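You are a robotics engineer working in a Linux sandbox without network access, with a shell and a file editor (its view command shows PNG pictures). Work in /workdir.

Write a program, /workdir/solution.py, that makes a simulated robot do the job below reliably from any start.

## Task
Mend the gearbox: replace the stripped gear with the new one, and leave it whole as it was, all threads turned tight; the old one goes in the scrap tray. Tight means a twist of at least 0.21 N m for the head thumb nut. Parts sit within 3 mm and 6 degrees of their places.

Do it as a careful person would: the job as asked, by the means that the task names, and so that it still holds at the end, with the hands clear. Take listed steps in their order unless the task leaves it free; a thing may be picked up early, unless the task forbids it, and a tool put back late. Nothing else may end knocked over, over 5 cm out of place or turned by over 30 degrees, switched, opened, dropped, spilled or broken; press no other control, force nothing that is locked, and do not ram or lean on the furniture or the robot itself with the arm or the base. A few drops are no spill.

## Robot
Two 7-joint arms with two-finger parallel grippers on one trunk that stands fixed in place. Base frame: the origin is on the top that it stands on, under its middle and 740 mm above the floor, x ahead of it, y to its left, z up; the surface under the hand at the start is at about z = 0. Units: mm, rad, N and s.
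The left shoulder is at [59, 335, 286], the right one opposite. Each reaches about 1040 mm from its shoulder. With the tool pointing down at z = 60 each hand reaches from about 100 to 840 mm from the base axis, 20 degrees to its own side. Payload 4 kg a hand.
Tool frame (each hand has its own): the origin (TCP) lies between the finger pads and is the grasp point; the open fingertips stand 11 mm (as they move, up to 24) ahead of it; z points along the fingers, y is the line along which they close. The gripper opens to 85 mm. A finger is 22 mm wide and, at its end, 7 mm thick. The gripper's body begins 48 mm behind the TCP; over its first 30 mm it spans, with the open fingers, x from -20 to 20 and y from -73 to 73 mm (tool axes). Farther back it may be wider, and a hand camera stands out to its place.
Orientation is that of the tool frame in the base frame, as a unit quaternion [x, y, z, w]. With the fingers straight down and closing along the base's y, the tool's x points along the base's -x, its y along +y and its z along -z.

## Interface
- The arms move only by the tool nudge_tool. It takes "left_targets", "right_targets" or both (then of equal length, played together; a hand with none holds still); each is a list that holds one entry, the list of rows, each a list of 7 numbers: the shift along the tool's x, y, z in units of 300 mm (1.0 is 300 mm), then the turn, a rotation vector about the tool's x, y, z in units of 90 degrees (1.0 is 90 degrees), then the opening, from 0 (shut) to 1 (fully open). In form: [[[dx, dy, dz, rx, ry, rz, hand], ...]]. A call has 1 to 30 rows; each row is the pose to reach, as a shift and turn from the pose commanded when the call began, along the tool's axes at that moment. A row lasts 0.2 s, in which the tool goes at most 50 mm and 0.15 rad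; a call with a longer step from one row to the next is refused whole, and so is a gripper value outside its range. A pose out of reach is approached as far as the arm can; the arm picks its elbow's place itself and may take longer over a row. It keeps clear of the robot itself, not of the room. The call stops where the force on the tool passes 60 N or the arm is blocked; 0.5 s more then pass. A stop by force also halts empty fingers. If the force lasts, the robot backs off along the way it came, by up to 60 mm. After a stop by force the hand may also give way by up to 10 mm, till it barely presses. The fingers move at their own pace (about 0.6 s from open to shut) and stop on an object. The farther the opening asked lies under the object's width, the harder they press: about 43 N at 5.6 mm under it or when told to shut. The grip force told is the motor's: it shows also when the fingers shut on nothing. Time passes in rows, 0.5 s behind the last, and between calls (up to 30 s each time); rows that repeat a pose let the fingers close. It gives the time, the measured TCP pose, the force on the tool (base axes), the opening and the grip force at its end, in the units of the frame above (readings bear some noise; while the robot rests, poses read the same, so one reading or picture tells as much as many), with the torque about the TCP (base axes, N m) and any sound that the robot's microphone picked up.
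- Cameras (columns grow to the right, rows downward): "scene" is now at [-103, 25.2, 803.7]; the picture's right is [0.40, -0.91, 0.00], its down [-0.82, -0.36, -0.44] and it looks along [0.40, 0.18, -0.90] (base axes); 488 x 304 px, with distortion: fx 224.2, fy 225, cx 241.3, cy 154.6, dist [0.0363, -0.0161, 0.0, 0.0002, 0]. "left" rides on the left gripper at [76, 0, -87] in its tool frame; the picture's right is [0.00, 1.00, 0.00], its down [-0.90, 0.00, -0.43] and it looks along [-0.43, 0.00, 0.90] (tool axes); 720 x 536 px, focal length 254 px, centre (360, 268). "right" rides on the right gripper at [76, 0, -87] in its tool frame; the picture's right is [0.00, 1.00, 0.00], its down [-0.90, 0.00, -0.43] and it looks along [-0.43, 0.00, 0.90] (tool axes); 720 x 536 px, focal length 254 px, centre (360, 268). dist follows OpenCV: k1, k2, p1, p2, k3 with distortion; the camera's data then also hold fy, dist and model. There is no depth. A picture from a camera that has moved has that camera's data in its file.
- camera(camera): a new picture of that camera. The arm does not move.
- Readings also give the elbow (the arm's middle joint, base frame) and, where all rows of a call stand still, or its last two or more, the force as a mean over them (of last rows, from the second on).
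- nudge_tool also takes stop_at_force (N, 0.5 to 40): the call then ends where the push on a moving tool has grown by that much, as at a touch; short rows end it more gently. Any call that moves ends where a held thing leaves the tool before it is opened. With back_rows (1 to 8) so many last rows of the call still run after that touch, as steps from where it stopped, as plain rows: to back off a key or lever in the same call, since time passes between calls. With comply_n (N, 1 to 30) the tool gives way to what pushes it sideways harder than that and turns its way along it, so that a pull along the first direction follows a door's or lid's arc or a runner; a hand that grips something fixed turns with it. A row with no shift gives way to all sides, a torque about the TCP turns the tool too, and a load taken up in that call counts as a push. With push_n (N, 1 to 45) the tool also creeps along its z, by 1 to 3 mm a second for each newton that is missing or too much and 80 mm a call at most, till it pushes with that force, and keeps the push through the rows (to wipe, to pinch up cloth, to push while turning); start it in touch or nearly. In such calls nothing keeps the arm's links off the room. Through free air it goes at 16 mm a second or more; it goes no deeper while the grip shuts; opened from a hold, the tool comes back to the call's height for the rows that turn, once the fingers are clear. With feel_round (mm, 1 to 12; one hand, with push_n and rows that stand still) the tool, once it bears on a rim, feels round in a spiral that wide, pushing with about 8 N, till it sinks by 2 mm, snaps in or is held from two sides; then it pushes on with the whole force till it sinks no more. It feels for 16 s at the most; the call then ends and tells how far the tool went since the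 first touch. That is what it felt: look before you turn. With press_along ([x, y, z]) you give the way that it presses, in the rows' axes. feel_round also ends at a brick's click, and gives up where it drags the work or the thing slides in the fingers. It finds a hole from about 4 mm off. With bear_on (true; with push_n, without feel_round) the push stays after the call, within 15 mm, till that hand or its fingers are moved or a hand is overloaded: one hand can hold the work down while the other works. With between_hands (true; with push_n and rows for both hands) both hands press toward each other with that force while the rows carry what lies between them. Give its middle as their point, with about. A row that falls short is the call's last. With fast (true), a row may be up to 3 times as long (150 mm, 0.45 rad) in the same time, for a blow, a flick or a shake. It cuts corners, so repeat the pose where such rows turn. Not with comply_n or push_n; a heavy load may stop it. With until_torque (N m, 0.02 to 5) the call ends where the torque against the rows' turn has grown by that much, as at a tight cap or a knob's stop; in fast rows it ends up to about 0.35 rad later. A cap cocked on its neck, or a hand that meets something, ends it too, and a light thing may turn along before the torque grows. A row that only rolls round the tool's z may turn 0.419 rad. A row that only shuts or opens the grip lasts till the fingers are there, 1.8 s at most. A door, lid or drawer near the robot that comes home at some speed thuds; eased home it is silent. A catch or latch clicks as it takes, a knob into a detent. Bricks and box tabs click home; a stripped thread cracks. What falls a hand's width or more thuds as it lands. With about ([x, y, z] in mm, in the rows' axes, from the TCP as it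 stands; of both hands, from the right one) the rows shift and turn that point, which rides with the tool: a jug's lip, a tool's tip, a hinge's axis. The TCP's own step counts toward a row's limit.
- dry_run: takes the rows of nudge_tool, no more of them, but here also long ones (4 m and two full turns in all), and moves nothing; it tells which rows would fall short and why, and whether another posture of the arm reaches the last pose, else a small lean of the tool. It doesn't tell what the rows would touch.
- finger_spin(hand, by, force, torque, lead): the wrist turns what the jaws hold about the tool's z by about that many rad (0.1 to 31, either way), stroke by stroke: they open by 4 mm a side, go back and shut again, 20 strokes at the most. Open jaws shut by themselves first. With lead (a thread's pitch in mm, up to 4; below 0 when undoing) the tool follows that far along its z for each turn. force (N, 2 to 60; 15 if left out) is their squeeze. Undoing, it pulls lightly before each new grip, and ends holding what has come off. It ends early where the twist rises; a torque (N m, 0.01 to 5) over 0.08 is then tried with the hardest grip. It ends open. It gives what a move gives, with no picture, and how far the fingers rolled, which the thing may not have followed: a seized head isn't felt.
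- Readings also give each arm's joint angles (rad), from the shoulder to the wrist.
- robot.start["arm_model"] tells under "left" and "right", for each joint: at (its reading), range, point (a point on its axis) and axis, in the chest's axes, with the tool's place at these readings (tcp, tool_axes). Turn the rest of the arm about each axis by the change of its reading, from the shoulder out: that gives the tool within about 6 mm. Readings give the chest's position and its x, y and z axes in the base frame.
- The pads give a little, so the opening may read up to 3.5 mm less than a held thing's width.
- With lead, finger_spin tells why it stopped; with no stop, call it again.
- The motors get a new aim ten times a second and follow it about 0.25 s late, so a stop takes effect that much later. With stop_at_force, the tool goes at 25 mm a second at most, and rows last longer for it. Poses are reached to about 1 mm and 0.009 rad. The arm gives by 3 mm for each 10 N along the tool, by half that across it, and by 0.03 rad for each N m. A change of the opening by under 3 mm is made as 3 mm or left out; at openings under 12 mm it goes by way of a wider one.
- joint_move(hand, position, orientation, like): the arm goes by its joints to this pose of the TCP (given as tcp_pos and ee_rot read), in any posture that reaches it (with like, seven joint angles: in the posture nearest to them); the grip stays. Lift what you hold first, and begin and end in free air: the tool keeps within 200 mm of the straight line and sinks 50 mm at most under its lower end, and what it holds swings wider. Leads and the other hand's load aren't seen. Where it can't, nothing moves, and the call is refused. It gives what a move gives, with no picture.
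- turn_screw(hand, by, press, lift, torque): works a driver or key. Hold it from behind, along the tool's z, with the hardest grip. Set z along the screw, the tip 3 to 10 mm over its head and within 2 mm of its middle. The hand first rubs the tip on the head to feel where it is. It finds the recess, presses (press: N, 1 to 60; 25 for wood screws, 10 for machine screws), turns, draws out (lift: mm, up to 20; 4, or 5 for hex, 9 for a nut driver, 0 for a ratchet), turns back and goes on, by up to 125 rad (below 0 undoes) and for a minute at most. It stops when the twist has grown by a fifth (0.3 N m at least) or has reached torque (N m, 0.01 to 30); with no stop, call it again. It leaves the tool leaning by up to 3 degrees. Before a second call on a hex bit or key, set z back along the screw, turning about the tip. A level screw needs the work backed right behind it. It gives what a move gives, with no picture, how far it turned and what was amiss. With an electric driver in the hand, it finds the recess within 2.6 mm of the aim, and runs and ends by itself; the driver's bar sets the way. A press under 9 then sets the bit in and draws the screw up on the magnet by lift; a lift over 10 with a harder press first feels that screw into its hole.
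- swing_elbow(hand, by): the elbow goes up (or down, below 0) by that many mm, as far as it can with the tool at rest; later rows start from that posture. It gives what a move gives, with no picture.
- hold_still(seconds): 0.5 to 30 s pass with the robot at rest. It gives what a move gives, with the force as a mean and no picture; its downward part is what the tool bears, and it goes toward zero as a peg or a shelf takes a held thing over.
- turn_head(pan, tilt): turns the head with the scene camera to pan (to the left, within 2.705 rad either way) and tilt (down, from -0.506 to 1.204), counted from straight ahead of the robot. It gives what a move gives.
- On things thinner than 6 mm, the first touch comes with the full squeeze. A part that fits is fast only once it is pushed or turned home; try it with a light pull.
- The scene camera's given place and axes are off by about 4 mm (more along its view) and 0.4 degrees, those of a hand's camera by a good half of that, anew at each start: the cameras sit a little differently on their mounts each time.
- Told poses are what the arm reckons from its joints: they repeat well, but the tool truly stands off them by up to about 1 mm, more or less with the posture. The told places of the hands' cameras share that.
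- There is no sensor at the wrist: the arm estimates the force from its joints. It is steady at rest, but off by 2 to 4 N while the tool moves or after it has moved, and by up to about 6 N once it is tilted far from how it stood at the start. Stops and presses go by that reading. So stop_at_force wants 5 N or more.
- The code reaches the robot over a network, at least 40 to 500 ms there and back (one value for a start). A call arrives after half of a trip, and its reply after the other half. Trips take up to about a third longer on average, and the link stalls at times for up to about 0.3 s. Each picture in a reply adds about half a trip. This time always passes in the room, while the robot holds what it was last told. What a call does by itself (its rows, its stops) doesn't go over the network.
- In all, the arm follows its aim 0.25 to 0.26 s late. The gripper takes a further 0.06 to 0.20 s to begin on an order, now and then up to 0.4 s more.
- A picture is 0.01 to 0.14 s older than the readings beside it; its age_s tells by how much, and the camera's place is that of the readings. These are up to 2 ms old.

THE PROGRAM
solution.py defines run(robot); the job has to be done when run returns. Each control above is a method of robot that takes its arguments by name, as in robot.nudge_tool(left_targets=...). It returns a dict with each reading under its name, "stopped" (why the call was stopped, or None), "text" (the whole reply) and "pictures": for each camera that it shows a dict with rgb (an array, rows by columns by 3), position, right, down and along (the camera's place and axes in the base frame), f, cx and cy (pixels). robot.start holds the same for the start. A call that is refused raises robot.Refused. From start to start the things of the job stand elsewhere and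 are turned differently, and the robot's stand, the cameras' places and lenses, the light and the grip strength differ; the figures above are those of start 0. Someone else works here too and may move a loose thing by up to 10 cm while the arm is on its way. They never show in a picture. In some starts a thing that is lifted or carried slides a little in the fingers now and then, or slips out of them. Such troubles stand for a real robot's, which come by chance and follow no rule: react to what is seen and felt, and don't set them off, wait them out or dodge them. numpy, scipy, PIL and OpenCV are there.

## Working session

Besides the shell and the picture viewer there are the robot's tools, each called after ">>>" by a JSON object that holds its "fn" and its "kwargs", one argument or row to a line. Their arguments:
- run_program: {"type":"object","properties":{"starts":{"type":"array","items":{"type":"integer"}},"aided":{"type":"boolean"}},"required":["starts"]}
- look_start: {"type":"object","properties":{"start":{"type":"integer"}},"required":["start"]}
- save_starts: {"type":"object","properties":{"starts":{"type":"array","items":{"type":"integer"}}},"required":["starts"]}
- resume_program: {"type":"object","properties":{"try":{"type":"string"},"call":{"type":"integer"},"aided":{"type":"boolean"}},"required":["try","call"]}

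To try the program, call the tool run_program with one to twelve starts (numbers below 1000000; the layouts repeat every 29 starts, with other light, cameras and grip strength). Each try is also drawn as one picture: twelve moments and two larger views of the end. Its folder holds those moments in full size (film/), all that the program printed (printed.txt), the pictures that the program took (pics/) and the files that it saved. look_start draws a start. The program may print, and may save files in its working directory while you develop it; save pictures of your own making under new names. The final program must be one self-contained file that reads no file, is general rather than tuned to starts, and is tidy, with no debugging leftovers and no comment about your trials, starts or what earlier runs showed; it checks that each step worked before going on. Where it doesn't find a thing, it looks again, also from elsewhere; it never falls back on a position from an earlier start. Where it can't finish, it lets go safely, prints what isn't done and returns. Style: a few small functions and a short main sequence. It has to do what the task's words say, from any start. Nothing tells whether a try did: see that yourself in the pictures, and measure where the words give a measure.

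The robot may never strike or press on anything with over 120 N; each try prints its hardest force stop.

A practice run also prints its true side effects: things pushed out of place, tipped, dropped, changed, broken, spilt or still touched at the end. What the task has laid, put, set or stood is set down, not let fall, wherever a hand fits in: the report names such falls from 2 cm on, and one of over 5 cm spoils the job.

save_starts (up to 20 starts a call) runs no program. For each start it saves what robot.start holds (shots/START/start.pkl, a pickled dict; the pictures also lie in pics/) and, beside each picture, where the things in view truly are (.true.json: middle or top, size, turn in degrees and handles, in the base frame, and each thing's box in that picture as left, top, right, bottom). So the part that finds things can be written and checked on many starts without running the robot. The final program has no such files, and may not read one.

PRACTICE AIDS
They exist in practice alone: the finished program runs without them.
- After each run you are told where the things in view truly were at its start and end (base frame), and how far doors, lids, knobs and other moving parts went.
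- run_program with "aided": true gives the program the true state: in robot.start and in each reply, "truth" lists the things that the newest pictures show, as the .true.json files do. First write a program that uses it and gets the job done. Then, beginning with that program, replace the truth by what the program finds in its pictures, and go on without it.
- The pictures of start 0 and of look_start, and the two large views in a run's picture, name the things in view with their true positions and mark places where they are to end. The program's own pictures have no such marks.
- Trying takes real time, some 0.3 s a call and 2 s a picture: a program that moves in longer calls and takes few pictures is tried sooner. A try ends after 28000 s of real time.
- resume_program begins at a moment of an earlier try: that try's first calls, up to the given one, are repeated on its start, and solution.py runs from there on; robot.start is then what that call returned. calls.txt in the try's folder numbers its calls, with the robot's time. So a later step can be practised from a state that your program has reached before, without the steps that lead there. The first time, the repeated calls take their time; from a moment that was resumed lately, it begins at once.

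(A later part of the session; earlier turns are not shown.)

>>> {"fn": "run_program", "kwargs": {
  "starts": [1,16],
  "aided": true
}}

```text
start 1: the program ran to its end; ended at 604 s after 272 calls; force stops 0; side effects: none; picture: runs/014_start1/film.png
truly, at the start (base frame, mm): new gear middle [116.0, 78.0, 12.0], turned -72.0 degrees; bearing block middle [265.0, -140.0, 62.0], turned -90.0 degrees; swash plate middle [260.0, -140.0, 91.0], turned -90.0 degrees; rotor head middle [265.0, -140.0, 115.0], turned -90.0 degrees; head thumb nut middle [265.0, -140.0, 136.0], turned -90.0 degrees; stripped gear middle [265.0, -140.0, 44.0], turned -90.0 degrees; scrap tray top [221.0, 270.0, 4.0], turned -95.0 degrees; leaflet middle [503.0, -84.0, 133.0], turned -82.0 degrees; blue tool box lid middle [573.0, -495.0, 270.0], turned to -0.0 degrees (shut 0.0, open 100.0); scrap tray middle [221.0, 270.0, 13.0], turned -95.0 degrees; blue tool box middle [581.0, -498.0, 115.0], turned 65.0 degrees
truly, at the end (base frame, mm): new gear middle [265.0, -140.0, 44.0], turned 8.0 degrees; bearing block middle [265.0, -140.0, 62.0], turned -90.0 degrees; swash plate middle [260.0, -140.0, 91.0], turned -85.0 degrees; rotor head middle [265.0, -140.0, 115.0], turned -86.0 degrees; head thumb nut middle [265.0, -140.0, 136.0], turned -9.0 degrees; stripped gear middle [221.0, 270.0, 16.0], turned -160.0 degrees; scrap tray top [221.0, 270.0, 4.0], turned -95.0 degrees; leaflet middle [503.0, -84.0, 133.0], turned -82.0 degrees; blue tool box lid middle [573.0, -495.0, 270.0], turned to -0.0 degrees (shut 0.0, open 100.0); folded orange t-shirt middle [270.0, -523.0, 31.0], turned -89.0 degrees; blue tool box middle [581.0, -498.0, 115.0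], turned 65.0 degrees; folded orange t-shirt middle [279.0, -518.0, 10.0], turned -91.0 degrees
truly, parts that move: blue tool box lid turns from 0 (shut) to 100 (open) degrees: -0 at the start, -0 to -0 on the way, -0 at the end; tail rotor turns from 0 (shut) to 360 (open) degrees: -0 at the start, -0 to -0 on the way, -0 at the end
.] 22.0 tilt 0 in hand [ -0.5   0.2 192.2] w 48.8
   near nut t 405.1 at [ 340. -270.    7.] 22.0 tilt 0 in hand [-0.6 -0.3 62.2] w 48.8
at l t 409.4 pos [ 340.3 -270.1   24.4] err [ 0.3 -0.1 -0.2] [-0.1  0.1 -0.1] F [0.8 1.2 0.1] T [-0.16  0.01  0.  ] w 48.8 0.0 q [ 1.1   1.12 -0.07  0.9   0.07  1.13  0.4 ] []
   shut nut t 410.7 at [ 340. -270.    7.] 22.0 tilt 0 in hand [ 0.1  0.2 17.3] w 29.6
   lifted nut t 413.1 at [ 340. -270.  157.] 22.0 tilt 0 in hand [-0.1  0.1 18. ] w 29.6
   above nut t 415.0 at [ 265. -139.  156.] 22.0 tilt 0 in hand [-0.9  0.2 18.1] w 29.6
down l t 418.1 pos [ 265.  -140.   160.1] err [0. 1. 0.] [ 0.   0.2 -0.2] F [-0.5  2.8  0. ] T [-0.22 -0.01  0.07] w 29.6 35.8 q [ 1.11  0.62 -0.08  1.49  0.05  1.04  0.37] ["stopped in row 6 (left hand): the force on the tool changed by as much as was asked; the commanded pose now lies on the row's line, as far along as the tool got"]
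   down nut t 418.1 at [ 265. -140.  142.] 22.0 tilt 0 in hand [ 0.   0.  18.1] w 29.6
wall 488.45434951782227
spin l t 480.7 pos [ 265.1 -140.6  157. ] err [0. 0. 0.] [0. 0. 0.] F [ 1.1  0.6 -0.6] T [-0.24  0.13 -0.09] w 44.9 0.1 q [ 0.62  0.87 -1.04  1.47  0.77  1.25  2.95] ['fingers rolled: 15.708', 'strokes: 6']
   spun nut t 480.7 at [ 265. -140.  140.] -157.0 tilt 0 in hand [ 0.6 -0.1 17. ] w 44.9
spin l t 552.8 pos [ 265.3 -139.5  155.4] err [0. 0. 0.] [0. 0. 0.] F [ 1.   1.4 -1.1] T [-0.28  0.04 -0.05] w 44.9 0.2 q [ 0.59  0.89 -1.09  1.49  0.8   1.25  2.94] ['fingers rolled: 15.708', 'strokes: 6']
   spun nut t 552.8 at [ 265. -140.  137.] 22.0 tilt 0 in hand [-0.5 -0.3 18.4] w 44.9
spin l t 602.0 pos [ 265.4 -139.8  154.3] err [0. 0. 0.] [0. 0. 0.] F [-0.3  0.7 -1.1] T [-0.24 -0.14  0.02] w 44.9 0.1 q [ 0.87  0.67 -0.47  1.49  0.32  1.05  0.7 ] ['fingers rolled: 6.51', 'strokes: 5', 'stopped: the twist at the wrist rose to the torque asked for']
   spun nut t 602.0 at [ 265. -140.  136.] -9.0 tilt 0 in hand [ 0.4  0.2 18.3] w 44.9
   end nut t 603.4 at [ 265. -140.  136.] -9.0 tilt 0 in hand [ 0.3 -0.9 78. ] w 50.8
{'new': (array([ 265., -140.,   44.]), 8.0, 0), 'block': (array([ 265., -140.,   62.]), -90.0, 0), 'swash': (array([ 264.98097349, -139.56422129,   91.        ]), -85.0, 0), 'rotor': (array([ 265., -140.,  115.]), -86.0, 0), 'nut': (array([ 265., -140.,  136.]), -9.0, 0), 'old': (array([221., 270.,  16.]), -160.0, 0), 'tray': (array([221., 270.,  13.]), -95.0, 0), 'collar': (array([ 266., -140.,   75.]), -90.0, 0)}
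wall 680.0594477653503

start 16: the program ran to its end; ended at 559 s after 273 calls; force stops 0; side effects: none; picture: runs/014_start16/film.png
truly, at the start (base frame, mm): new gear middle [116.0, 214.0, 12.0], turned -145.0 degrees; bearing block middle [265.0, -140.0, 62.0], turned -90.0 degrees; swash plate middle [260.0, -140.0, 91.0], turned -90.0 degrees; rotor head middle [265.0, -140.0, 115.0], turned -90.0 degrees; head thumb nut middle [265.0, -140.0, 136.0], turned -90.0 degrees; stripped gear middle [265.0, -140.0, 44.0], turned -90.0 degrees; scrap tray top [167.0, 49.0, 4.0], turned -165.0 degrees; tail rotor middle [570.0, 74.0, 541.0], turned to -0.0 degrees (shut 0.0, open 360.0); blue tool box lid middle [573.0, -495.0, 270.0], turned to -0.0 degrees (shut 0.0, open 100.0); leaflet middle [519.0, -25.0, 133.0], turned -97.0 degrees; blue tool box middle [581.0, -498.0, 115.0], turned 65.0 degrees
truly, at the end (base frame, mm): new gear middle [265.0, -141.0, 44.0], turned 5.0 degrees; bearing block middle [265.0, -141.0, 62.0], turned -90.0 degrees; swash plate middle [260.0, -141.0, 91.0], turned -90.0 degrees; rotor head middle [265.0, -141.0, 115.0], turned -90.0 degrees; head thumb nut middle [265.0, -140.0, 136.0], turned -6.0 degrees; stripped gear middle [169.0, 49.0, 16.0], turned -157.0 degrees; scrap tray top [167.0, 49.0, 4.0], turned -165.0 degrees; blue tool box lid middle [573.0, -495.0, 270.0], turned to -0.0 degrees (shut 0.0, open 100.0); scrap tray middle [167.0, 49.0, 13.0], turned -165.0 degrees; leaflet middle [519.0, -25.0, 133.0], turned -97.0 degrees; folded orange t-shirt middle [270.0, -523.0, 31.0], turned -89.0 degrees; blue tool box middle [581.0, -498.0, 115.0], turned 65.0 degrees; folded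 orange t-shirt middle [278.0, -518.0, 10.0], turned -91.0 degrees
truly, parts that move: tail rotor turns from 0 (shut) to 360 (open) degrees: -0 at the start, -0 to -0 on the way, -0 at the end; blue tool box lid turns from 0 (shut) to 100 (open) degrees: -0 at the start, -0 to -0 on the way, -0 at the end
 [ 340. -270.    7.] 22.0 tilt 0 in hand [ -0.3  -0.2 193.2] w 49.2
   near nut t 365.2 at [ 340. -270.    7.] 22.0 tilt 0 in hand [-0.  -0.7 62.1] w 49.2
at l t 369.0 pos [ 339.6 -270.3   25. ] err [-0.4 -0.3  0.4] [-0.  -0.2  0.2] F [-0.5  0.4 -0.7] T [-0.06 -0.17  0.23] w 49.2 0.1 q [ 1.17  1.12  0.08  0.9  -0.08  1.13  0.47] []
   shut nut t 370.2 at [ 340. -270.    7.] 23.0 tilt 0 in hand [-0.5 -0.4 17.9] w 29.6
   lifted nut t 372.1 at [ 340. -270.  157.] 23.0 tilt 0 in hand [-0.4 -0.5 17.3] w 29.6
   above nut t 373.6 at [ 265. -140.  154.] 23.0 tilt 0 in hand [-0.6 -0.6 21.1] w 29.6
down l t 375.3 pos [ 264.8 -139.9  163.1] err [-0.2  0.1  0. ] [-0.1 -0.2 -0.2] F [ 0.3 -0.7  0.9] T [ 0.28 -0.33  0.26] w 29.6 29.9 q [ 1.21  0.61  0.08  1.49 -0.05  1.04  0.46] ["stopped in row 5 (left hand): the force on the tool changed by as much as was asked; the commanded pose now lies on the row's line, as far along as the tool got"]
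   down nut t 375.3 at [ 265. -140.  142.] 22.0 tilt 0 in hand [ 0.1 -0.2 21.1] w 29.6
wall 449.7342584133148
spin l t 437.9 pos [ 264.7 -139.7  161.8] err [0. 0. 0.] [0. 0. 0.] F [ 0.  -0.4 -0.6] T [ 0.06 -0.16  0.07] w 44.8 0.0 q [ 0.61  0.87 -1.06  1.47  0.78  1.26  2.96] ['fingers rolled: 15.708', 'strokes: 6']
   spun nut t 437.9 at [ 265. -140.  140.] -157.0 tilt 0 in hand [-0.3  0.3 21.8] w 44.8
spin l t 509.3 pos [ 264.3 -139.7  159.8] err [0. 0. 0.] [0. 0. 0.] F [-0.3  0.2 -1.8] T [-0.06 -0.22  0.17] w 44.8 0.1 q [ 0.6   0.88 -1.09  1.48  0.8   1.26  2.94] ['fingers rolled: 15.708', 'strokes: 6']
   spun nut t 509.3 at [ 265. -140.  137.] 22.0 tilt 0 in hand [-0.3  0.7 22.8] w 44.8
spin l t 557.8 pos [ 264.  -139.7  159.3] err [0. 0. 0.] [0. 0. 0.] F [ 0.8 -0.2 -0.4] T [0.03 0.07 0.17] w 44.8 0.1 q [ 0.9   0.65 -0.45  1.5   0.32  1.05  0.63] ['fingers rolled: 6.51', 'strokes: 5', 'stopped: the twist at the wrist rose to the torque asked for']
   spun nut t 557.8 at [ 265. -140.  136.] -6.0 tilt 0 in hand [-0.2 -1.  23.3] w 44.8
   end nut t 558.8 at [ 265. -140.  136.] -6.0 tilt 0 in hand [ 0.4 -1.2 83.3] w 50.7
{'new': (array([ 265., -141.,   44.]), 5.0, 0), 'block': (array([ 265., -141.,   62.]), -90.0, 0), 'swash': (array([ 265., -141.,   91.]), -90.0, 0), 'rotor': (array([ 265., -141.,  115.]), -90.0, 0), 'nut': (array([ 265., -140.,  136.]), -6.0, 0), 'old': (array([169.,  49.,  16.]), -157.0, 0), 'tray': (array([167.,  49.,  13.]), -165.0, 0), 'collar': (array([ 265., -141.,   75.]), -90.0, 0)}
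wall 653.7019643783569
```

```bash
cd /workdir; cat > dev/p.sh <<'E'
cut -c1-330 $1/printed.txt | sed 's/ T \[[^]]*\]//; s/stopped in row.*asked.*/STOP/; s/  */ /g' | cut -c1-220
E
D=$(ls -d runs/* | tail -2 | head -1); sh dev/p.sh $D; grep 'T0\|wall' $(ls -d runs/* | tail -1)/printed.txt
```

```text
T0 1798276123.0626123
 r t 4.1 pos [ 330.4 -479.8 430.5] err [0.4 0.2 0.5] [ 0.1 -0.1 -0. ] F [-0.8 0.9 0.5] w 85.2 0.0 q [-1.73 0.41 -1.79 1.45 0.4 1.77 2.79] []
M [ 265. -140.]
cal l t 16.4 pos [ 265. -140.3 194.6] err [ 0. -0.3 -0.4] [ 0.1 -0.2 0. ] F [ 1. 2.3 -1.2] w 85.2 0.0 q [ 1.41 0.59 0.41 1.45 -0.24 1.15 -1.74] []
cal l t 20.4 pos [ 265.6 -140.4 195.4] err [ 0.6 -0.4 0.4] [ 0.1 -0.1 -0. ] F [ 0.5 2.1 -1.7] w 85.2 0.1 q [ 1.11 0.58 -0.08 1.43 0.05 1.13 0.03] []
cal l t 24.2 pos [ 265.7 -140. 194.9] err [ 0.7 0. -0.1] [-0. -0.2 -0.2] F [ 1.2 1.1 -0.8] w 85.2 0.1 q [ 0.83 0.64 -0.56 1.42 0.36 1.17 1.7 ] []
wall 24.80186152458191
undo l t 36.2 pos [ 264.8 -140. 154.6] err [-0.2 0. 0.1] [-0.3 -0. 0.2] F [ 0.4 5.7 -0.9] w 29.6 36.1 q [ 1.81 0.94 1.31 1.53 -0.92 1.38 -1.37] []
pull l t 37.7 pos [ 264.7 -140. 154.6] err [-0.3 0. 0. ] [-0.1 -0.1 0.4] F [ 0.6 4.8 -1. ] w 29.6 35.9 q [ 1.82 0.94 1.31 1.53 -0.92 1.38 -1.38] ["STOP
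undo l t 48.1 pos [ 265. -139.9 156.5] err [0. 0.1 1.3] [-0.4 0. 0.2] F [ 0. 3.4 -0.5] w 29.6 36.1 q [ 1.79 0.89 1.22 1.53 -0.86 1.33 -1.41] []
pull l t 49.6 pos [ 265. -139.9 156.5] err [0. 0.1 0. ] [-0.3 -0. -0.1] F [ 0.6 1.8 -2.2] w 29.6 35.9 q [ 1.79 0.89 1.22 1.53 -0.85 1.32 -1.41] ["STOP
undo l t 60.5 pos [ 265.2 -139.6 156.9] err [0.2 0.4 0.9] [-0.1 -0.1 0.2] F [0.5 2.5 1.8] w 29.6 35.7 q [ 1.8 0.9 1.24 1.53 -0.87 1.34 -1.4 ] []
pull l t 62.1 pos [ 265.2 -139.7 156.9] err [0.2 0.3 0. ] [-0.1 -0.1 0.2] F [ 0.4 0.9 -0.1] w 29.6 35.4 q [ 1.8 0.9 1.24 1.53 -0.87 1.34 -1.41] ["STOP
undo l t 72.5 pos [ 264.9 -139.7 157.1] err [-0.1 0.3 0.4] [-0.2 -0.1 -0.1] F [2.3 4.4 0.4] w 29.6 35.7 q [ 1.8 0.91 1.26 1.53 -0.88 1.35 -1.39] []
pull l t 74.0 pos [ 264.9 -139.7 157.1] err [-0.1 0.3 0. ] [-0.1 -0.2 -0.2] F [2. 3.4 0.6] w 29.6 36.0 q [ 1.8 0.91 1.26 1.53 -0.88 1.35 -1.39] ["STOP
undo l t 84.7 pos [ 265.1 -139.6 158.2] err [0.1 0.4 0.8] [-0.2 -0.1 0.2] F [0.4 2.4 2.1] w 29.6 32.1 q [ 1.82 0.94 1.32 1.53 -0.92 1.39 -1.37] []
pull l t 86.2 pos [ 265.1 -139.6 158.2] err [0.1 0.4 0. ] [-0.1 -0.2 0.2] F [ 0.6 1.7 -0.2] w 29.6 32.3 q [ 1.82 0.94 1.31 1.53 -0.92 1.39 -1.37] ["STOP
undo l t 96.9 pos [ 265.2 -139.5 159. ] err [0.2 0.5 0.9] [-0.1 -0.1 -0.1] F [1. 1.6 1.3] w 29.6 36.0 q [ 1.81 0.94 1.31 1.53 -0.92 1.39 -1.37] []
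pull l t 98.5 pos [ 265.2 -139.5 159. ] err [0.2 0.5 0. ] [-0.2 -0.1 -0.1] F [ 1.3 0.4 -0.3] w 29.6 36.3 q [ 1.81 0.93 1.31 1.53 -0.91 1.38 -1.37] ["STOP
undo l t 109.0 pos [ 265.1 -139.4 159.4] err [0.1 0.6 0.5] [ 0. -0. 0.2] F [ 1.8 4.8 -0.3] w 29.6 35.5 q [ 1.8 0.92 1.27 1.52 -0.89 1.37 -1.4 ] []
pull l t 110.5 pos [ 265.1 -139.4 159.4] err [0.1 0.6 0. ] [ 0.1 -0.1 0.3] F [ 2.3 1.9 -0.5] w 29.6 35.4 q [ 1.8 0.92 1.27 1.52 -0.88 1.36 -1.4 ] ["STOP
undo l t 120.7 pos [ 265. -139.7 160.1] err [0. 0.3 0.5] [-0.2 -0.1 0. ] F [0.3 3.1 2.2] w 29.6 32.3 q [ 1.81 0.93 1.3 1.52 -0.9 1.38 -1.38] []
pull l t 122.3 pos [ 265. -139.7 160.2] err [0. 0.3 0. ] [-0.1 -0.1 0. ] F [0.4 1.1 0.5] w 29.6 32.3 q [ 1.81 0.92 1.3 1.52 -0.9 1.38 -1.38] ["STOP
undo l t 132.6 pos [ 265.1 -140.1 160.7] err [ 0.1 -0.1 0.4] [ 0.2 -0.3 -0.1] F [ 0.1 2.9 -0.1] w 29.6 36.0 q [ 1.81 0.92 1.29 1.52 -0.89 1.38 -1.39] []
pull l t 134.3 pos [ 265. -140. 167.6] err [0. 0. 0.3] [ 0. -0.3 -0.1] F [ 0.6 2. -2.3] w 29.6 36.0 q [ 1.81 0.91 1.3 1.51 -0.88 1.39 -1.39] []
wall 168.7813618183136
 lifted nut t 136.2 at [ 265. -140. 194.] 165.0 tilt 0 in hand [-0.1 -0. 18.4] w 29.6
back l t 140.8 pos [ 265. -140.1 211.9] err [ 0. -0.1 -0.4] [-0. -0. 0.] F [ 1.2 1.2 -1.9] w 29.6 35.7 q [ 1.59 0.63 0.74 1.43 -0.43 1.25 0.77] []
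carried l t 142.6 pos [ 340.2 -270.2 212.5] err [ 0.2 -0.2 0.2] [-0. -0. 0.2] F [ 0.5 2. -0.3] w 29.6 36.4 q [ 1.31 1. 0.66 0.61 -0.55 1.63 0.62] []
 carried nut t 142.6 at [ 340. -270. 194.] 22.0 tilt 0 in hand [-0.2 0.2 18.5] w 29.6
put l t 147.4 pos [ 340.6 -270.3 24.8] err [ 0.6 -0.3 0. ] [-0. -0. 0.1] F [0.5 2.2 0.4] w 29.6 35.2 q [ 1.36 1.17 0.63 0.91 -0.61 1.22 0.73] ["STOP
 put nut t 147.4 at [ 340. -270. 7.] 22.0 tilt 0 in hand [-0.3 0.6 17.8] w 29.6
 left nut t 149.8 at [ 340. -270. 7.] 22.0 tilt 0 in hand [ 0.8 1. 77.6] w 47.6
 over rotor t 153.6 at [ 265. -140. 115.] -90.0 tilt 0 in hand [ 8.2 -0.1 75.4] w 47.6
 near rotor t 154.8 at [ 265. -140. 115.] -90.0 tilt 0 in hand [ 7.9 0.2 62.8] w 47.6
at l t 159.1 pos [ 265.1 -131.9 132.6] err [ 0.1 -0. -0.1] [ 0.1 -0.1 0. ] F [ 1.2 1.7 -0.2] w 47.6 0.1 q [ 1.1 0.48 0.17 2.07 -1.19 0.39 1.68] []
 shut rotor t 160.4 at [ 265. -140. 115.] -90.0 tilt 0 in hand [ 8.1 0.3 17.9] w 29.9
up l t 163.4 pos [ 265.2 -132.3 183.1] err [ 0.2 -0.4 0.4] [ 0. -0. 0.] F [ 1.7 2.2 -5.1] w 29.9 35.4 q [ 1.21 0.37 0.3 2.02 -0.94 0.5 1.4 ] []
 lifted rotor t 163.4 at [ 265. -140. 165.] -90.0 tilt 0 in hand [ 7.7 0.2 18.1] w 29.9
carried l t 165.6 pos [ 274.7 -312.3 182.7] err [-0.3 -0.4 0. ] [ 0. -0. 0.] F [ 2.4 4.2 -1.9] w 29.9 36.1 q [ 1.4 0.7 0.43 1.45 -0.81 0.7 0.99] []
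 carried rotor t 165.6 at [ 275. -319. 164.] -86.0 tilt 0 in hand [ 6.7 -0.3 18.7] w 29.9
put l t 170.3 pos [ 275.6 -312.6 34.2] err [ 0.6 -0.7 0. ] [ 0.2 -0. 0. ] F [ 2.5 2.2 -0.4] w 29.9 35.7 q [ 1.24 0.91 0.15 1.54 -1.03 0.36 1.31] ["STOP
 put rotor t 170.3 at [ 276. -320. 15.] -86.0 tilt 0 in hand [ 7.4 -0.4 19.2] w 29.9
 left rotor t 172.8 at [ 276. -320. 15.] -86.0 tilt 0 in hand [ 8.2 -0.7 79.2] w 46.1
 over swash t 176.9 at [ 265. -140. 91.] -90.0 tilt 0 in hand [ 6.4 0.4 98.7] w 42.8
 near swash t 179.0 at [ 265. -140. 91.] -90.0 tilt 0 in hand [ 5.8 0.4 72.8] w 42.8
at l t 183.3 pos [ 265.3 -133.6 118.4] err [ 0.3 -0.3 -0.4] [ 0.2 -0. 0. ] F [ 3. 3.3 -0.9] w 42.8 0.1 q [ 1.06 0.51 0.1 2.08 -1.26 0.35 1.76] []
 shut swash t 184.6 at [ 265. -140. 91.] -90.0 tilt 0 in hand [ 6.3 0.3 27.9] w 28.1
up l t 188.4 pos [ 265.7 -133.9 187.1] err [ 0.7 -0.6 0.3] [ 0. -0. -0.2] F [ 2.9 3.5 -2.7] w 28.1 35.5 q [ 1.2 0.37 0.29 2. -0.91 0.51 1.36] []
 lifted swash t 188.4 at [ 265. -140. 159.] -90.0 tilt 0 in hand [ 6.1 0.7 28.1] w 28.1
carried l t 190.4 pos [ 145.1 -283.5 186. ] err [ 0.1 -0.2 -0.8] [ 0.2 -0.1 0. ] F [ 3.2 2.5 -1. ] w 28.1 35.8 q [ 1.69 0.57 0.46 1.69 -0.75 0.52 0.8 ] []
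 carried swash t 190.4 at [ 145. -290. 159.] -90.0 tilt 0 in hand [ 6.5 0.1 27. ] w 28.1
put l t 195.1 pos [ 145. -284.4 36.9] err [ 0. -1.1 0. ] [ 0. -0. 0.] F [ 4. 3.7 -0.6] w 28.1 35.8 q [ 1.33 0.82 -0.09 1.78 -0.96 0.04 1.14] ["STOP
 put swash t 195.1 at [ 145. -291. 9.] -90.0 tilt 0 in hand [ 6.6 -0. 27.9] w 28.1
 left swash t 197.8 at [ 145. -291. 9.] -90.0 tilt 0 in hand [ 7.7 0.8 87.6] w 43.5
 over collar t 201.4 at [ 265. -140. 75.] -90.0 tilt 0 in hand [ 7.6 0.2 115.3] w 37.6
 near collar t 202.8 at [ 265. -140. 75.] -90.0 tilt 0 in hand [ 7.9 0.5 66.1] w 37.6
at l t 207.2 pos [ 265. -131.7 95.6] err [ 0. -0.1 -0.1] [ 0. -0. 0.] F [2.1 1.9 0. ] w 37.6 0.0 q [ 0.96 0.56 -0.03 2.1 -1.43 0.27 1.96] []
 shut collar t 208.5 at [ 265. -140. 75.] -90.0 tilt 0 in hand [ 8.3 0.1 20.9] w 21.9
up l t 212.9 pos [ 265.5 -132.6 177.6] err [ 0.5 -1. -0.1] [ 0.1 0.1 -0.1] F [ 3.3 2.5 -3.9] w 21.9 35.7 q [ 1.16 0.38 0.23 2.02 -0.93 0.48 1.4 ] []
 lifted collar t 212.9 at [ 265. -140. 156.] -90.0 tilt 0 in hand [ 7.4 0.5 21.6] w 21.9
carried l t 214.7 pos [ 145.2 -202.6 177. ] err [ 0.2 -1. -0.7] [ 0.2 -0.2 0. ] F [ 2. 2.9 -1.4] w 21.9 36.2 q [ 1.59 0.42 0.33 1.97 -0.79 0.36 0.94] []
 carried collar t 214.7 at [ 145. -211. 156.] -90.0 tilt 0 in hand [ 8.4 0.2 21. ] w 21.9
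put l t 219.3 pos [ 145.5 -202.6 27.8] err [ 0.5 -1. 0. ] [ 0.2 -0. 0. ] F [ 4.2 3.4 -0.7] w 21.9 35.6 q [ 0.98 0.84 -0.53 2.05 -0.87 -0.3 1.23] ["STOP
 put collar t 219.3 at [ 146. -211. 7.] -90.0 tilt 0 in hand [ 8.4 -0.5 20.8] w 21.9
 left collar t 222.6 at [ 146. -211. 7.] -90.0 tilt 0 in hand [ 9.4 -1.3 79.9] w 38.1
 over block t 225.9 at [ 265. -140. 62.] -90.0 tilt 0 in hand [ 8.2 -0.4 127.7] w 46.1
 near block t 227.5 at [ 265. -140. 62.] -90.0 tilt 0 in hand [ 8.2 0.2 65.2] w 46.1
at l t 231.8 pos [ 265. -131.8 81.8] err [ 0. 0.1 -1.1] [ 0.1 0.1 -0. ] F [3.1 1. 0.1] w 46.1 0.0 q [ 0.86 0.6 -0.16 2.1 -1.57 0.19 2.12] []
 shut block t 233.1 at [ 265. -140. 62.] -90.0 tilt 0 in hand [ 8.4 -0. 19.7] w 29.9
up l t 237.8 pos [ 265.9 -132.1 176.8] err [ 0.9 -0.2 -0.1] [0.1 0.1 0.1] F [ 2.5 4. -2.6] w 29.9 36.0 q [ 1.12 0.38 0.18 2.02 -0.91 0.46 1.38] []
 lifted block t 237.8 at [ 266. -140. 153.] -90.0 tilt 0 in hand [ 7.9 -0.1 23.8] w 29.9
carried l t 239.8 pos [ 210.1 -312.1 175.3] err [ 0.1 -0.2 -1.6] [ 0.3 0.1 -0.1] F [ 3.8 3.4 -1.7] w 29.9 35.6 q [ 1.48 0.66 0.35 1.54 -0.72 0.58 0.85] []
 carried block t 239.8 at [ 210. -321. 153.] -90.0 tilt 0 in hand [ 8.9 0.1 22.3] w 29.9
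put l t 244.2 pos [ 210.4 -312.5 29.8] err [ 0.4 -0.6 0. ] [ 0.1 0.1 -0. ] F [2.9 3.3 0.7] w 29.9 36.0 q [ 1.29 0.88 0.03 1.63 -0.95 0.21 1.19] ["STOP
 put block t 244.2 at [ 210. -321. 6.] -90.0 tilt 0 in hand [ 8.5 0.4 23.8] w 29.9
 left block t 246.7 at [ 210. -321. 6.] -90.0 tilt 0 in hand [ 9.2 -0.1 83.9] w 46.1
 over old t 250.0 at [ 265. -140. 44.] -90.0 tilt 0 in hand [ 7.9 0.2 146.6] w 43.2
 near old t 251.9 at [ 265. -140. 44.] -90.0 tilt 0 in hand [ 8.5 0.1 68.7] w 43.2
at l t 256.2 pos [ 265.4 -131.7 67.9] err [0.4 0.1 0.1] [ 0. 0.2 -0. ] F [ 3.3 1.9 -0.9] w 43.2 0.0 q [ 0.91 0.64 -0.1 2.11 -1.75 0.23 2.31] []
 shut old t 257.5 at [ 265. -140. 44.] -90.0 tilt 0 in hand [ 8.3 0.4 24.1] w 28.1
up l t 263.4 pos [ 264.6 -131.8 186.5] err [-0.4 -0. 0.7] [ 0. -0. 0.] F [ 3.8 2.5 -2.2] w 28.1 35.5 q [ 1.13 0.36 0.2 2.01 -0.86 0.48 1.33] []
 lifted old t 263.4 at [ 265. -140. 162.] -90.0 tilt 0 in hand [ 8.2 -0.4 24.5] w 28.1
yaw for old [221. 270.] 20 0.7 [-0.28 0.73 -0.4 2.29 0.08 0.65 2.63]
 over tray tray t 266.8 at [221. 270. 13.] -95.0 tilt 0 in hand [ 8.4 0.3 173.9] w 28.1
carried l t 268.0 pos [229. 272.6 186.9] err [ 0.3 -0.2 1.1] [-0.1 -0.3 -0.1] F [ 1.3 1. -1.3] w 28.1 35.3 q [ 0.15 0.26 0.17 2.17 -0.22 1.22 2.95] []
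 carried old t 268.0 at [221. 270. 162.] -160.0 tilt 0 in hand [ 8.4 0.3 24.9] w 28.1
put l t 272.9 pos [228.9 272.8 40.3] err [ 0.2 -0. 0. ] [ 0. -0.1 0. ] F [1.9 1.5 1.8] w 28.1 35.2 q [-0.2 0.69 -0.28 2.3 -0.04 0.66 2.76] ["STOP
 put old t 272.9 at [221. 270. 16.] -160.0 tilt 0 in hand [ 8.4 0.1 24.3] w 28.1
 left old t 275.4 at [221. 270. 16.] -160.0 tilt 0 in hand [ 8.1 0.1 85. ] w 44.0
yaw for new [116. 78.] 10 0.86 [ 0.5 0.73 -0.4 2.3 -0.4 0.47 2.51]
 over new t 279.8 at [116. 78. 12.] -72.0 tilt 0 in hand [ 8.8 0.4 178.2] w 44.0
 near new t 281.8 at [116. 78. 12.] -72.0 tilt 0 in hand [ 8.6 -0.3 68.9] w 44.0
at l t 286.8 pos [124.1 79.2 35.8] err [ 0. -0.2 -0. ] [-0.1 -0.1 0.1] F [1.2 1.7 1.4] w 44.0 0.0 q [ 0.39 0.77 -0.57 2.3 -0.15 0.43 2.24] []
 shut new t 288.6 at [116. 78. 12.] -72.0 tilt 0 in hand [ 8.2 0.2 23.7] w 27.5
 lifted new t 290.9 at [116. 77. 162.] -72.0 tilt 0 in hand [ 8.2 -1. 24.2] w 27.5
 above new t 293.9 at [ 265. -141. 162.] 8.0 tilt 0 in hand [ 8.7 0.2 24.1] w 27.5
down l t 302.8 pos [ 265.4 -131.5 67.9] err [ 0.4 -0.7 4.1] [-0.2 -0.1 -0.1] F [2.6 2.3 5.3] w 27.5 35.9 q [ 0.61 0.71 -0.52 2.1 -0.55 -0.05 1.19] []
 down new t 302.8 at [ 265. -140. 44.] 8.0 tilt 0 in hand [ 8.5 0.4 23.9] w 27.5
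 mounted new t 306.5 at [ 265. -140. 44.] 8.0 tilt 0 in hand [9.000e+00 1.000e-01 1.566e+02] w 43.5
 over block t 308.5 at [ 210. -321. 6.] -90.0 tilt 0 in hand [ 7.7 0.2 193.5] w 46.8
 near block t 310.8 at [ 210. -321. 6.] -90.0 tilt 0 in hand [ 8.2 0.7 65.4] w 46.8
at l t 315.1 pos [ 210.4 -313.2 26.5] err [ 0.4 -0.3 -0.4] [0. 0. 0.] F [ 3.3 3.7 -0.5] w 46.8 0.1 q [ 1.17 0.9 -0.16 1.62 -0.32 0.13 0.64] []
 shut block t 316.4 at [ 210. -321. 6.] -90.0 tilt 0 in hand [ 7.7 0.4 20.9] w 29.9
 lifted block t 318.9 at [ 210. -320. 157.] -90.0 tilt 0 in hand [ 7.6 -0.3 19.8] w 29.9
 above block t 320.9 at [ 265. -139. 157.] -90.0 tilt 0 in hand [ 7.6 0.4 20.5] w 29.9
down l t 328.1 pos [ 264.9 -133.1 82.6] err [-0.1 -0.2 0. ] [-0.1 0. -0.2] F [ 2.8 4. -1. ] w 29.9 35.9 q [ 0.63 0.66 -0.48 2.09 -0.5 0. 1.11] ["STOP
 down block t 328.1 at [ 265. -140. 62.] -90.0 tilt 0 in hand [ 6.9 -0.1 20.6] w 29.9
 mounted block t 331.3 at [ 265. -140. 62.] -90.0 tilt 0 in hand [ 7.6 -0.2 138.1] w 46.4
 over collar t 333.2 at [ 146. -211. 7.] -90.0 tilt 0 in hand [8.200e+00 1.000e-01 1.927e+02] w 38.4
 near collar t 335.4 at [ 146. -211. 7.] -90.0 tilt 0 in hand [ 8.2 -0.2 65.6] w 38.4
at l t 339.8 pos [ 146.5 -202.8 27.4] err [ 0.5 -0.2 -0.3] [-0.1 0. -0.2] F [ 2.9 3.5 -0.8] w 38.4 0.0 q [ 1.16 0.78 -0.26 2.06 -0.24 -0.19 0.52] []
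 shut collar t 341.1 at [ 146. -211. 7.] -90.0 tilt 0 in hand [ 8.3 0.5 20.4] w 21.9
 lifted collar t 343.5 at [ 146. -211. 158.] -90.0 tilt 0 in hand [ 7.9 -0.2 20.1] w 21.9
 above collar t 345.5 at [ 265. -140. 157.] -90.0 tilt 0 in hand [ 8.3 -0.1 20.5] w 21.9
down l t 351.2 pos [ 265.6 -132.3 95.4] err [ 0.6 -0.7 0. ] [-0.1 0. -0.2] F [ 4.1 2.5 -0.2] w 21.9 35.9 q [ 0.63 0.62 -0.48 2.09 -0.4 0.04 1. ] ["STOP
 down collar t 351.2 at [ 265. -140. 75.] -90.0 tilt 0 in hand [ 7.7 0.6 20.4] w 21.9
 mounted collar t 354.3 at [ 265. -140. 75.] -90.0 tilt 0 in hand [ 7.9 -0.5 125.4] w 38.1
 over swash t 357.1 at [ 145. -291. 9.] -90.0 tilt 0 in hand [ 6.5 0.3 191. ] w 44.0
 near swash t 359.8 at [ 145. -291. 9.] -90.0 tilt 0 in hand [ 6.1 0.2 72.8] w 44.0
at l t 364.2 pos [ 144.8 -284.6 36.7] err [-0.2 -0.3 -0.1] [-0.1 0.1 -0. ] F [3.7 2.9 0.3] w 44.0 0.1 q [ 1.29 0.82 -0.14 1.78 -0.15 0.02 0.36] []
 shut swash t 365.3 at [ 145. -291. 9.] -90.0 tilt 0 in hand [ 6.5 -0.2 27.8] w 28.1
 lifted swash t 367.8 at [ 145. -290.6 158. ] -85.0 tilt 1 in hand [ 5.9 0.2 29. ] w 28.1
 above swash t 369.9 at [ 265. -139.6 159. ] -85.0 tilt 1 in hand [ 6.7 0.2 28.4] w 28.1
down l t 375.0 pos [ 265.7 -133.6 120. ] err [ 0.7 -0.3 0. ] [-0.1 0. -0.2] F [ 2.4 2.6 -0.5] w 28.1 36.0 q [ 0.64 0.56 -0.46 2.06 -0.33 0.13 0.91] ["STOP
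 down swash t 375.0 at [ 265. -139.6 91. ] -85.0 tilt 1 in hand [ 6. 0.7 29. ] w 28.1
 mounted swash t 378.0 at [ 265. -139.6 91. ] -85.0 tilt 0 in hand [ 5.8 0.3 108.9] w 43.5
 over rotor t 380.8 at [ 276. -320. 15.] -86.0 tilt 0 in hand [ 8.7 1.1 184.8] w 46.8
 near rotor t 382.8 at [ 276. -320. 15.] -86.0 tilt 0 in hand [ 7.8 0.7 63.2] w 46.8
at l t 387.8 pos [ 276. -312.3 32.2] err [ 0. -0.4 -0.5] [-0.1 0. -0.2] F [ 2.5 4.3 -0.8] w 46.8 0.0 q [ 1.01 0.93 -0.24 1.53 -0.18 0.22 0.63] []
 shut rotor t 388.9 at [ 276. -320. 15.] -86.0 tilt 0 in hand [ 7.7 0.1 17.2] w 29.9
 lifted rotor t 391.3 at [ 276. -320. 165.] -86.0 tilt 0 in hand [ 7.9 -0.1 17.3] w 29.9
 above rotor t 393.5 at [ 265. -140. 165.] -86.0 tilt 0 in hand [ 8.1 -0.5 16.8] w 29.9
down l t 397.6 pos [ 264.8 -132.3 132.1] err [-0.2 -0.4 0. ] [-0.1 0. -0.2] F [3.4 3.2 1. ] w 29.9 35.8 q [ 0.64 0.53 -0.46 2.06 -0.32 0.16 0.88] ["STOP
 down rotor t 397.6 at [ 265. -140. 115.] -86.0 tilt 0 in hand [ 7.7 -0.2 17.1] w 29.9
 mounted rotor t 400.5 at [ 265. -140. 115.] -86.0 tilt 0 in hand [ 8.4 0.1 84.9] w 46.1
 over nut t 402.8 at [ 340. -270. 7.] 22.0 tilt 0 in hand [ -0.5 0.2 192.2] w 48.8
 near nut t 405.1 at [ 340. -270. 7.] 22.0 tilt 0 in hand [-0.6 -0.3 62.2] w 48.8
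at l t 409.4 pos [ 340.3 -270.1 24.4] err [ 0.3 -0.1 -0.2] [-0.1 0.1 -0.1] F [0.8 1.2 0.1] w 48.8 0.0 q [ 1.1 1.12 -0.07 0.9 0.07 1.13 0.4 ] []
 shut nut t 410.7 at [ 340. -270. 7.] 22.0 tilt 0 in hand [ 0.1 0.2 17.3] w 29.6
 lifted nut t 413.1 at [ 340. -270. 157.] 22.0 tilt 0 in hand [-0.1 0.1 18. ] w 29.6
 above nut t 415.0 at [ 265. -139. 156.] 22.0 tilt 0 in hand [-0.9 0.2 18.1] w 29.6
down l t 418.1 pos [ 265. -140. 160.1] err [0. 1. 0.] [ 0. 0.2 -0.2] F [-0.5 2.8 0. ] w 29.6 35.8 q [ 1.11 0.62 -0.08 1.49 0.05 1.04 0.37] ["STOP
 down nut t 418.1 at [ 265. -140. 142.] 22.0 tilt 0 in hand [ 0. 0. 18.1] w 29.6
wall 488.45434951782227
spin l t 480.7 pos [ 265.1 -140.6 157. ] err [0. 0. 0.] [0. 0. 0.] F [ 1.1 0.6 -0.6] w 44.9 0.1 q [ 0.62 0.87 -1.04 1.47 0.77 1.25 2.95] ['fingers rolled: 15.708', 'strokes: 6']
 spun nut t 480.7 at [ 265. -140. 140.] -157.0 tilt 0 in hand [ 0.6 -0.1 17. ] w 44.9
spin l t 552.8 pos [ 265.3 -139.5 155.4] err [0. 0. 0.] [0. 0. 0.] F [ 1. 1.4 -1.1] w 44.9 0.2 q [ 0.59 0.89 -1.09 1.49 0.8 1.25 2.94] ['fingers rolled: 15.708', 'strokes: 6']
 spun nut t 552.8 at [ 265. -140. 137.] 22.0 tilt 0 in hand [-0.5 -0.3 18.4] w 44.9
spin l t 602.0 pos [ 265.4 -139.8 154.3] err [0. 0. 0.] [0. 0. 0.] F [-0.3 0.7 -1.1] w 44.9 0.1 q [ 0.87 0.67 -0.47 1.49 0.32 1.05 0.7 ] ['fingers rolled: 6.51', 'strokes: 5', 'stopped: the twist at the wrist rose to the
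 spun nut t 602.0 at [ 265. -140. 136.] -9.0 tilt 0 in hand [ 0.4 0.2 18.3] w 44.9
 end nut t 603.4 at [ 265. -140. 136.] -9.0 tilt 0 in hand [ 0.3 -0.9 78. ] w 50.8
{'new': (array([ 265., -140., 44.]), 8.0, 0), 'block': (array([ 265., -140., 62.]), -90.0, 0), 'swash': (array([ 264.98097349, -139.56422129, 91. ]), -85.0, 0), 'rotor': (array([ 265., -140., 115.]), -86.0, 0), 'nut': (a
wall 680.0594477653503
T0 1798276119.929492
wall 23.996670246124268
wall 153.34249424934387
wall 449.7342584133148
wall 653.7019643783569
```

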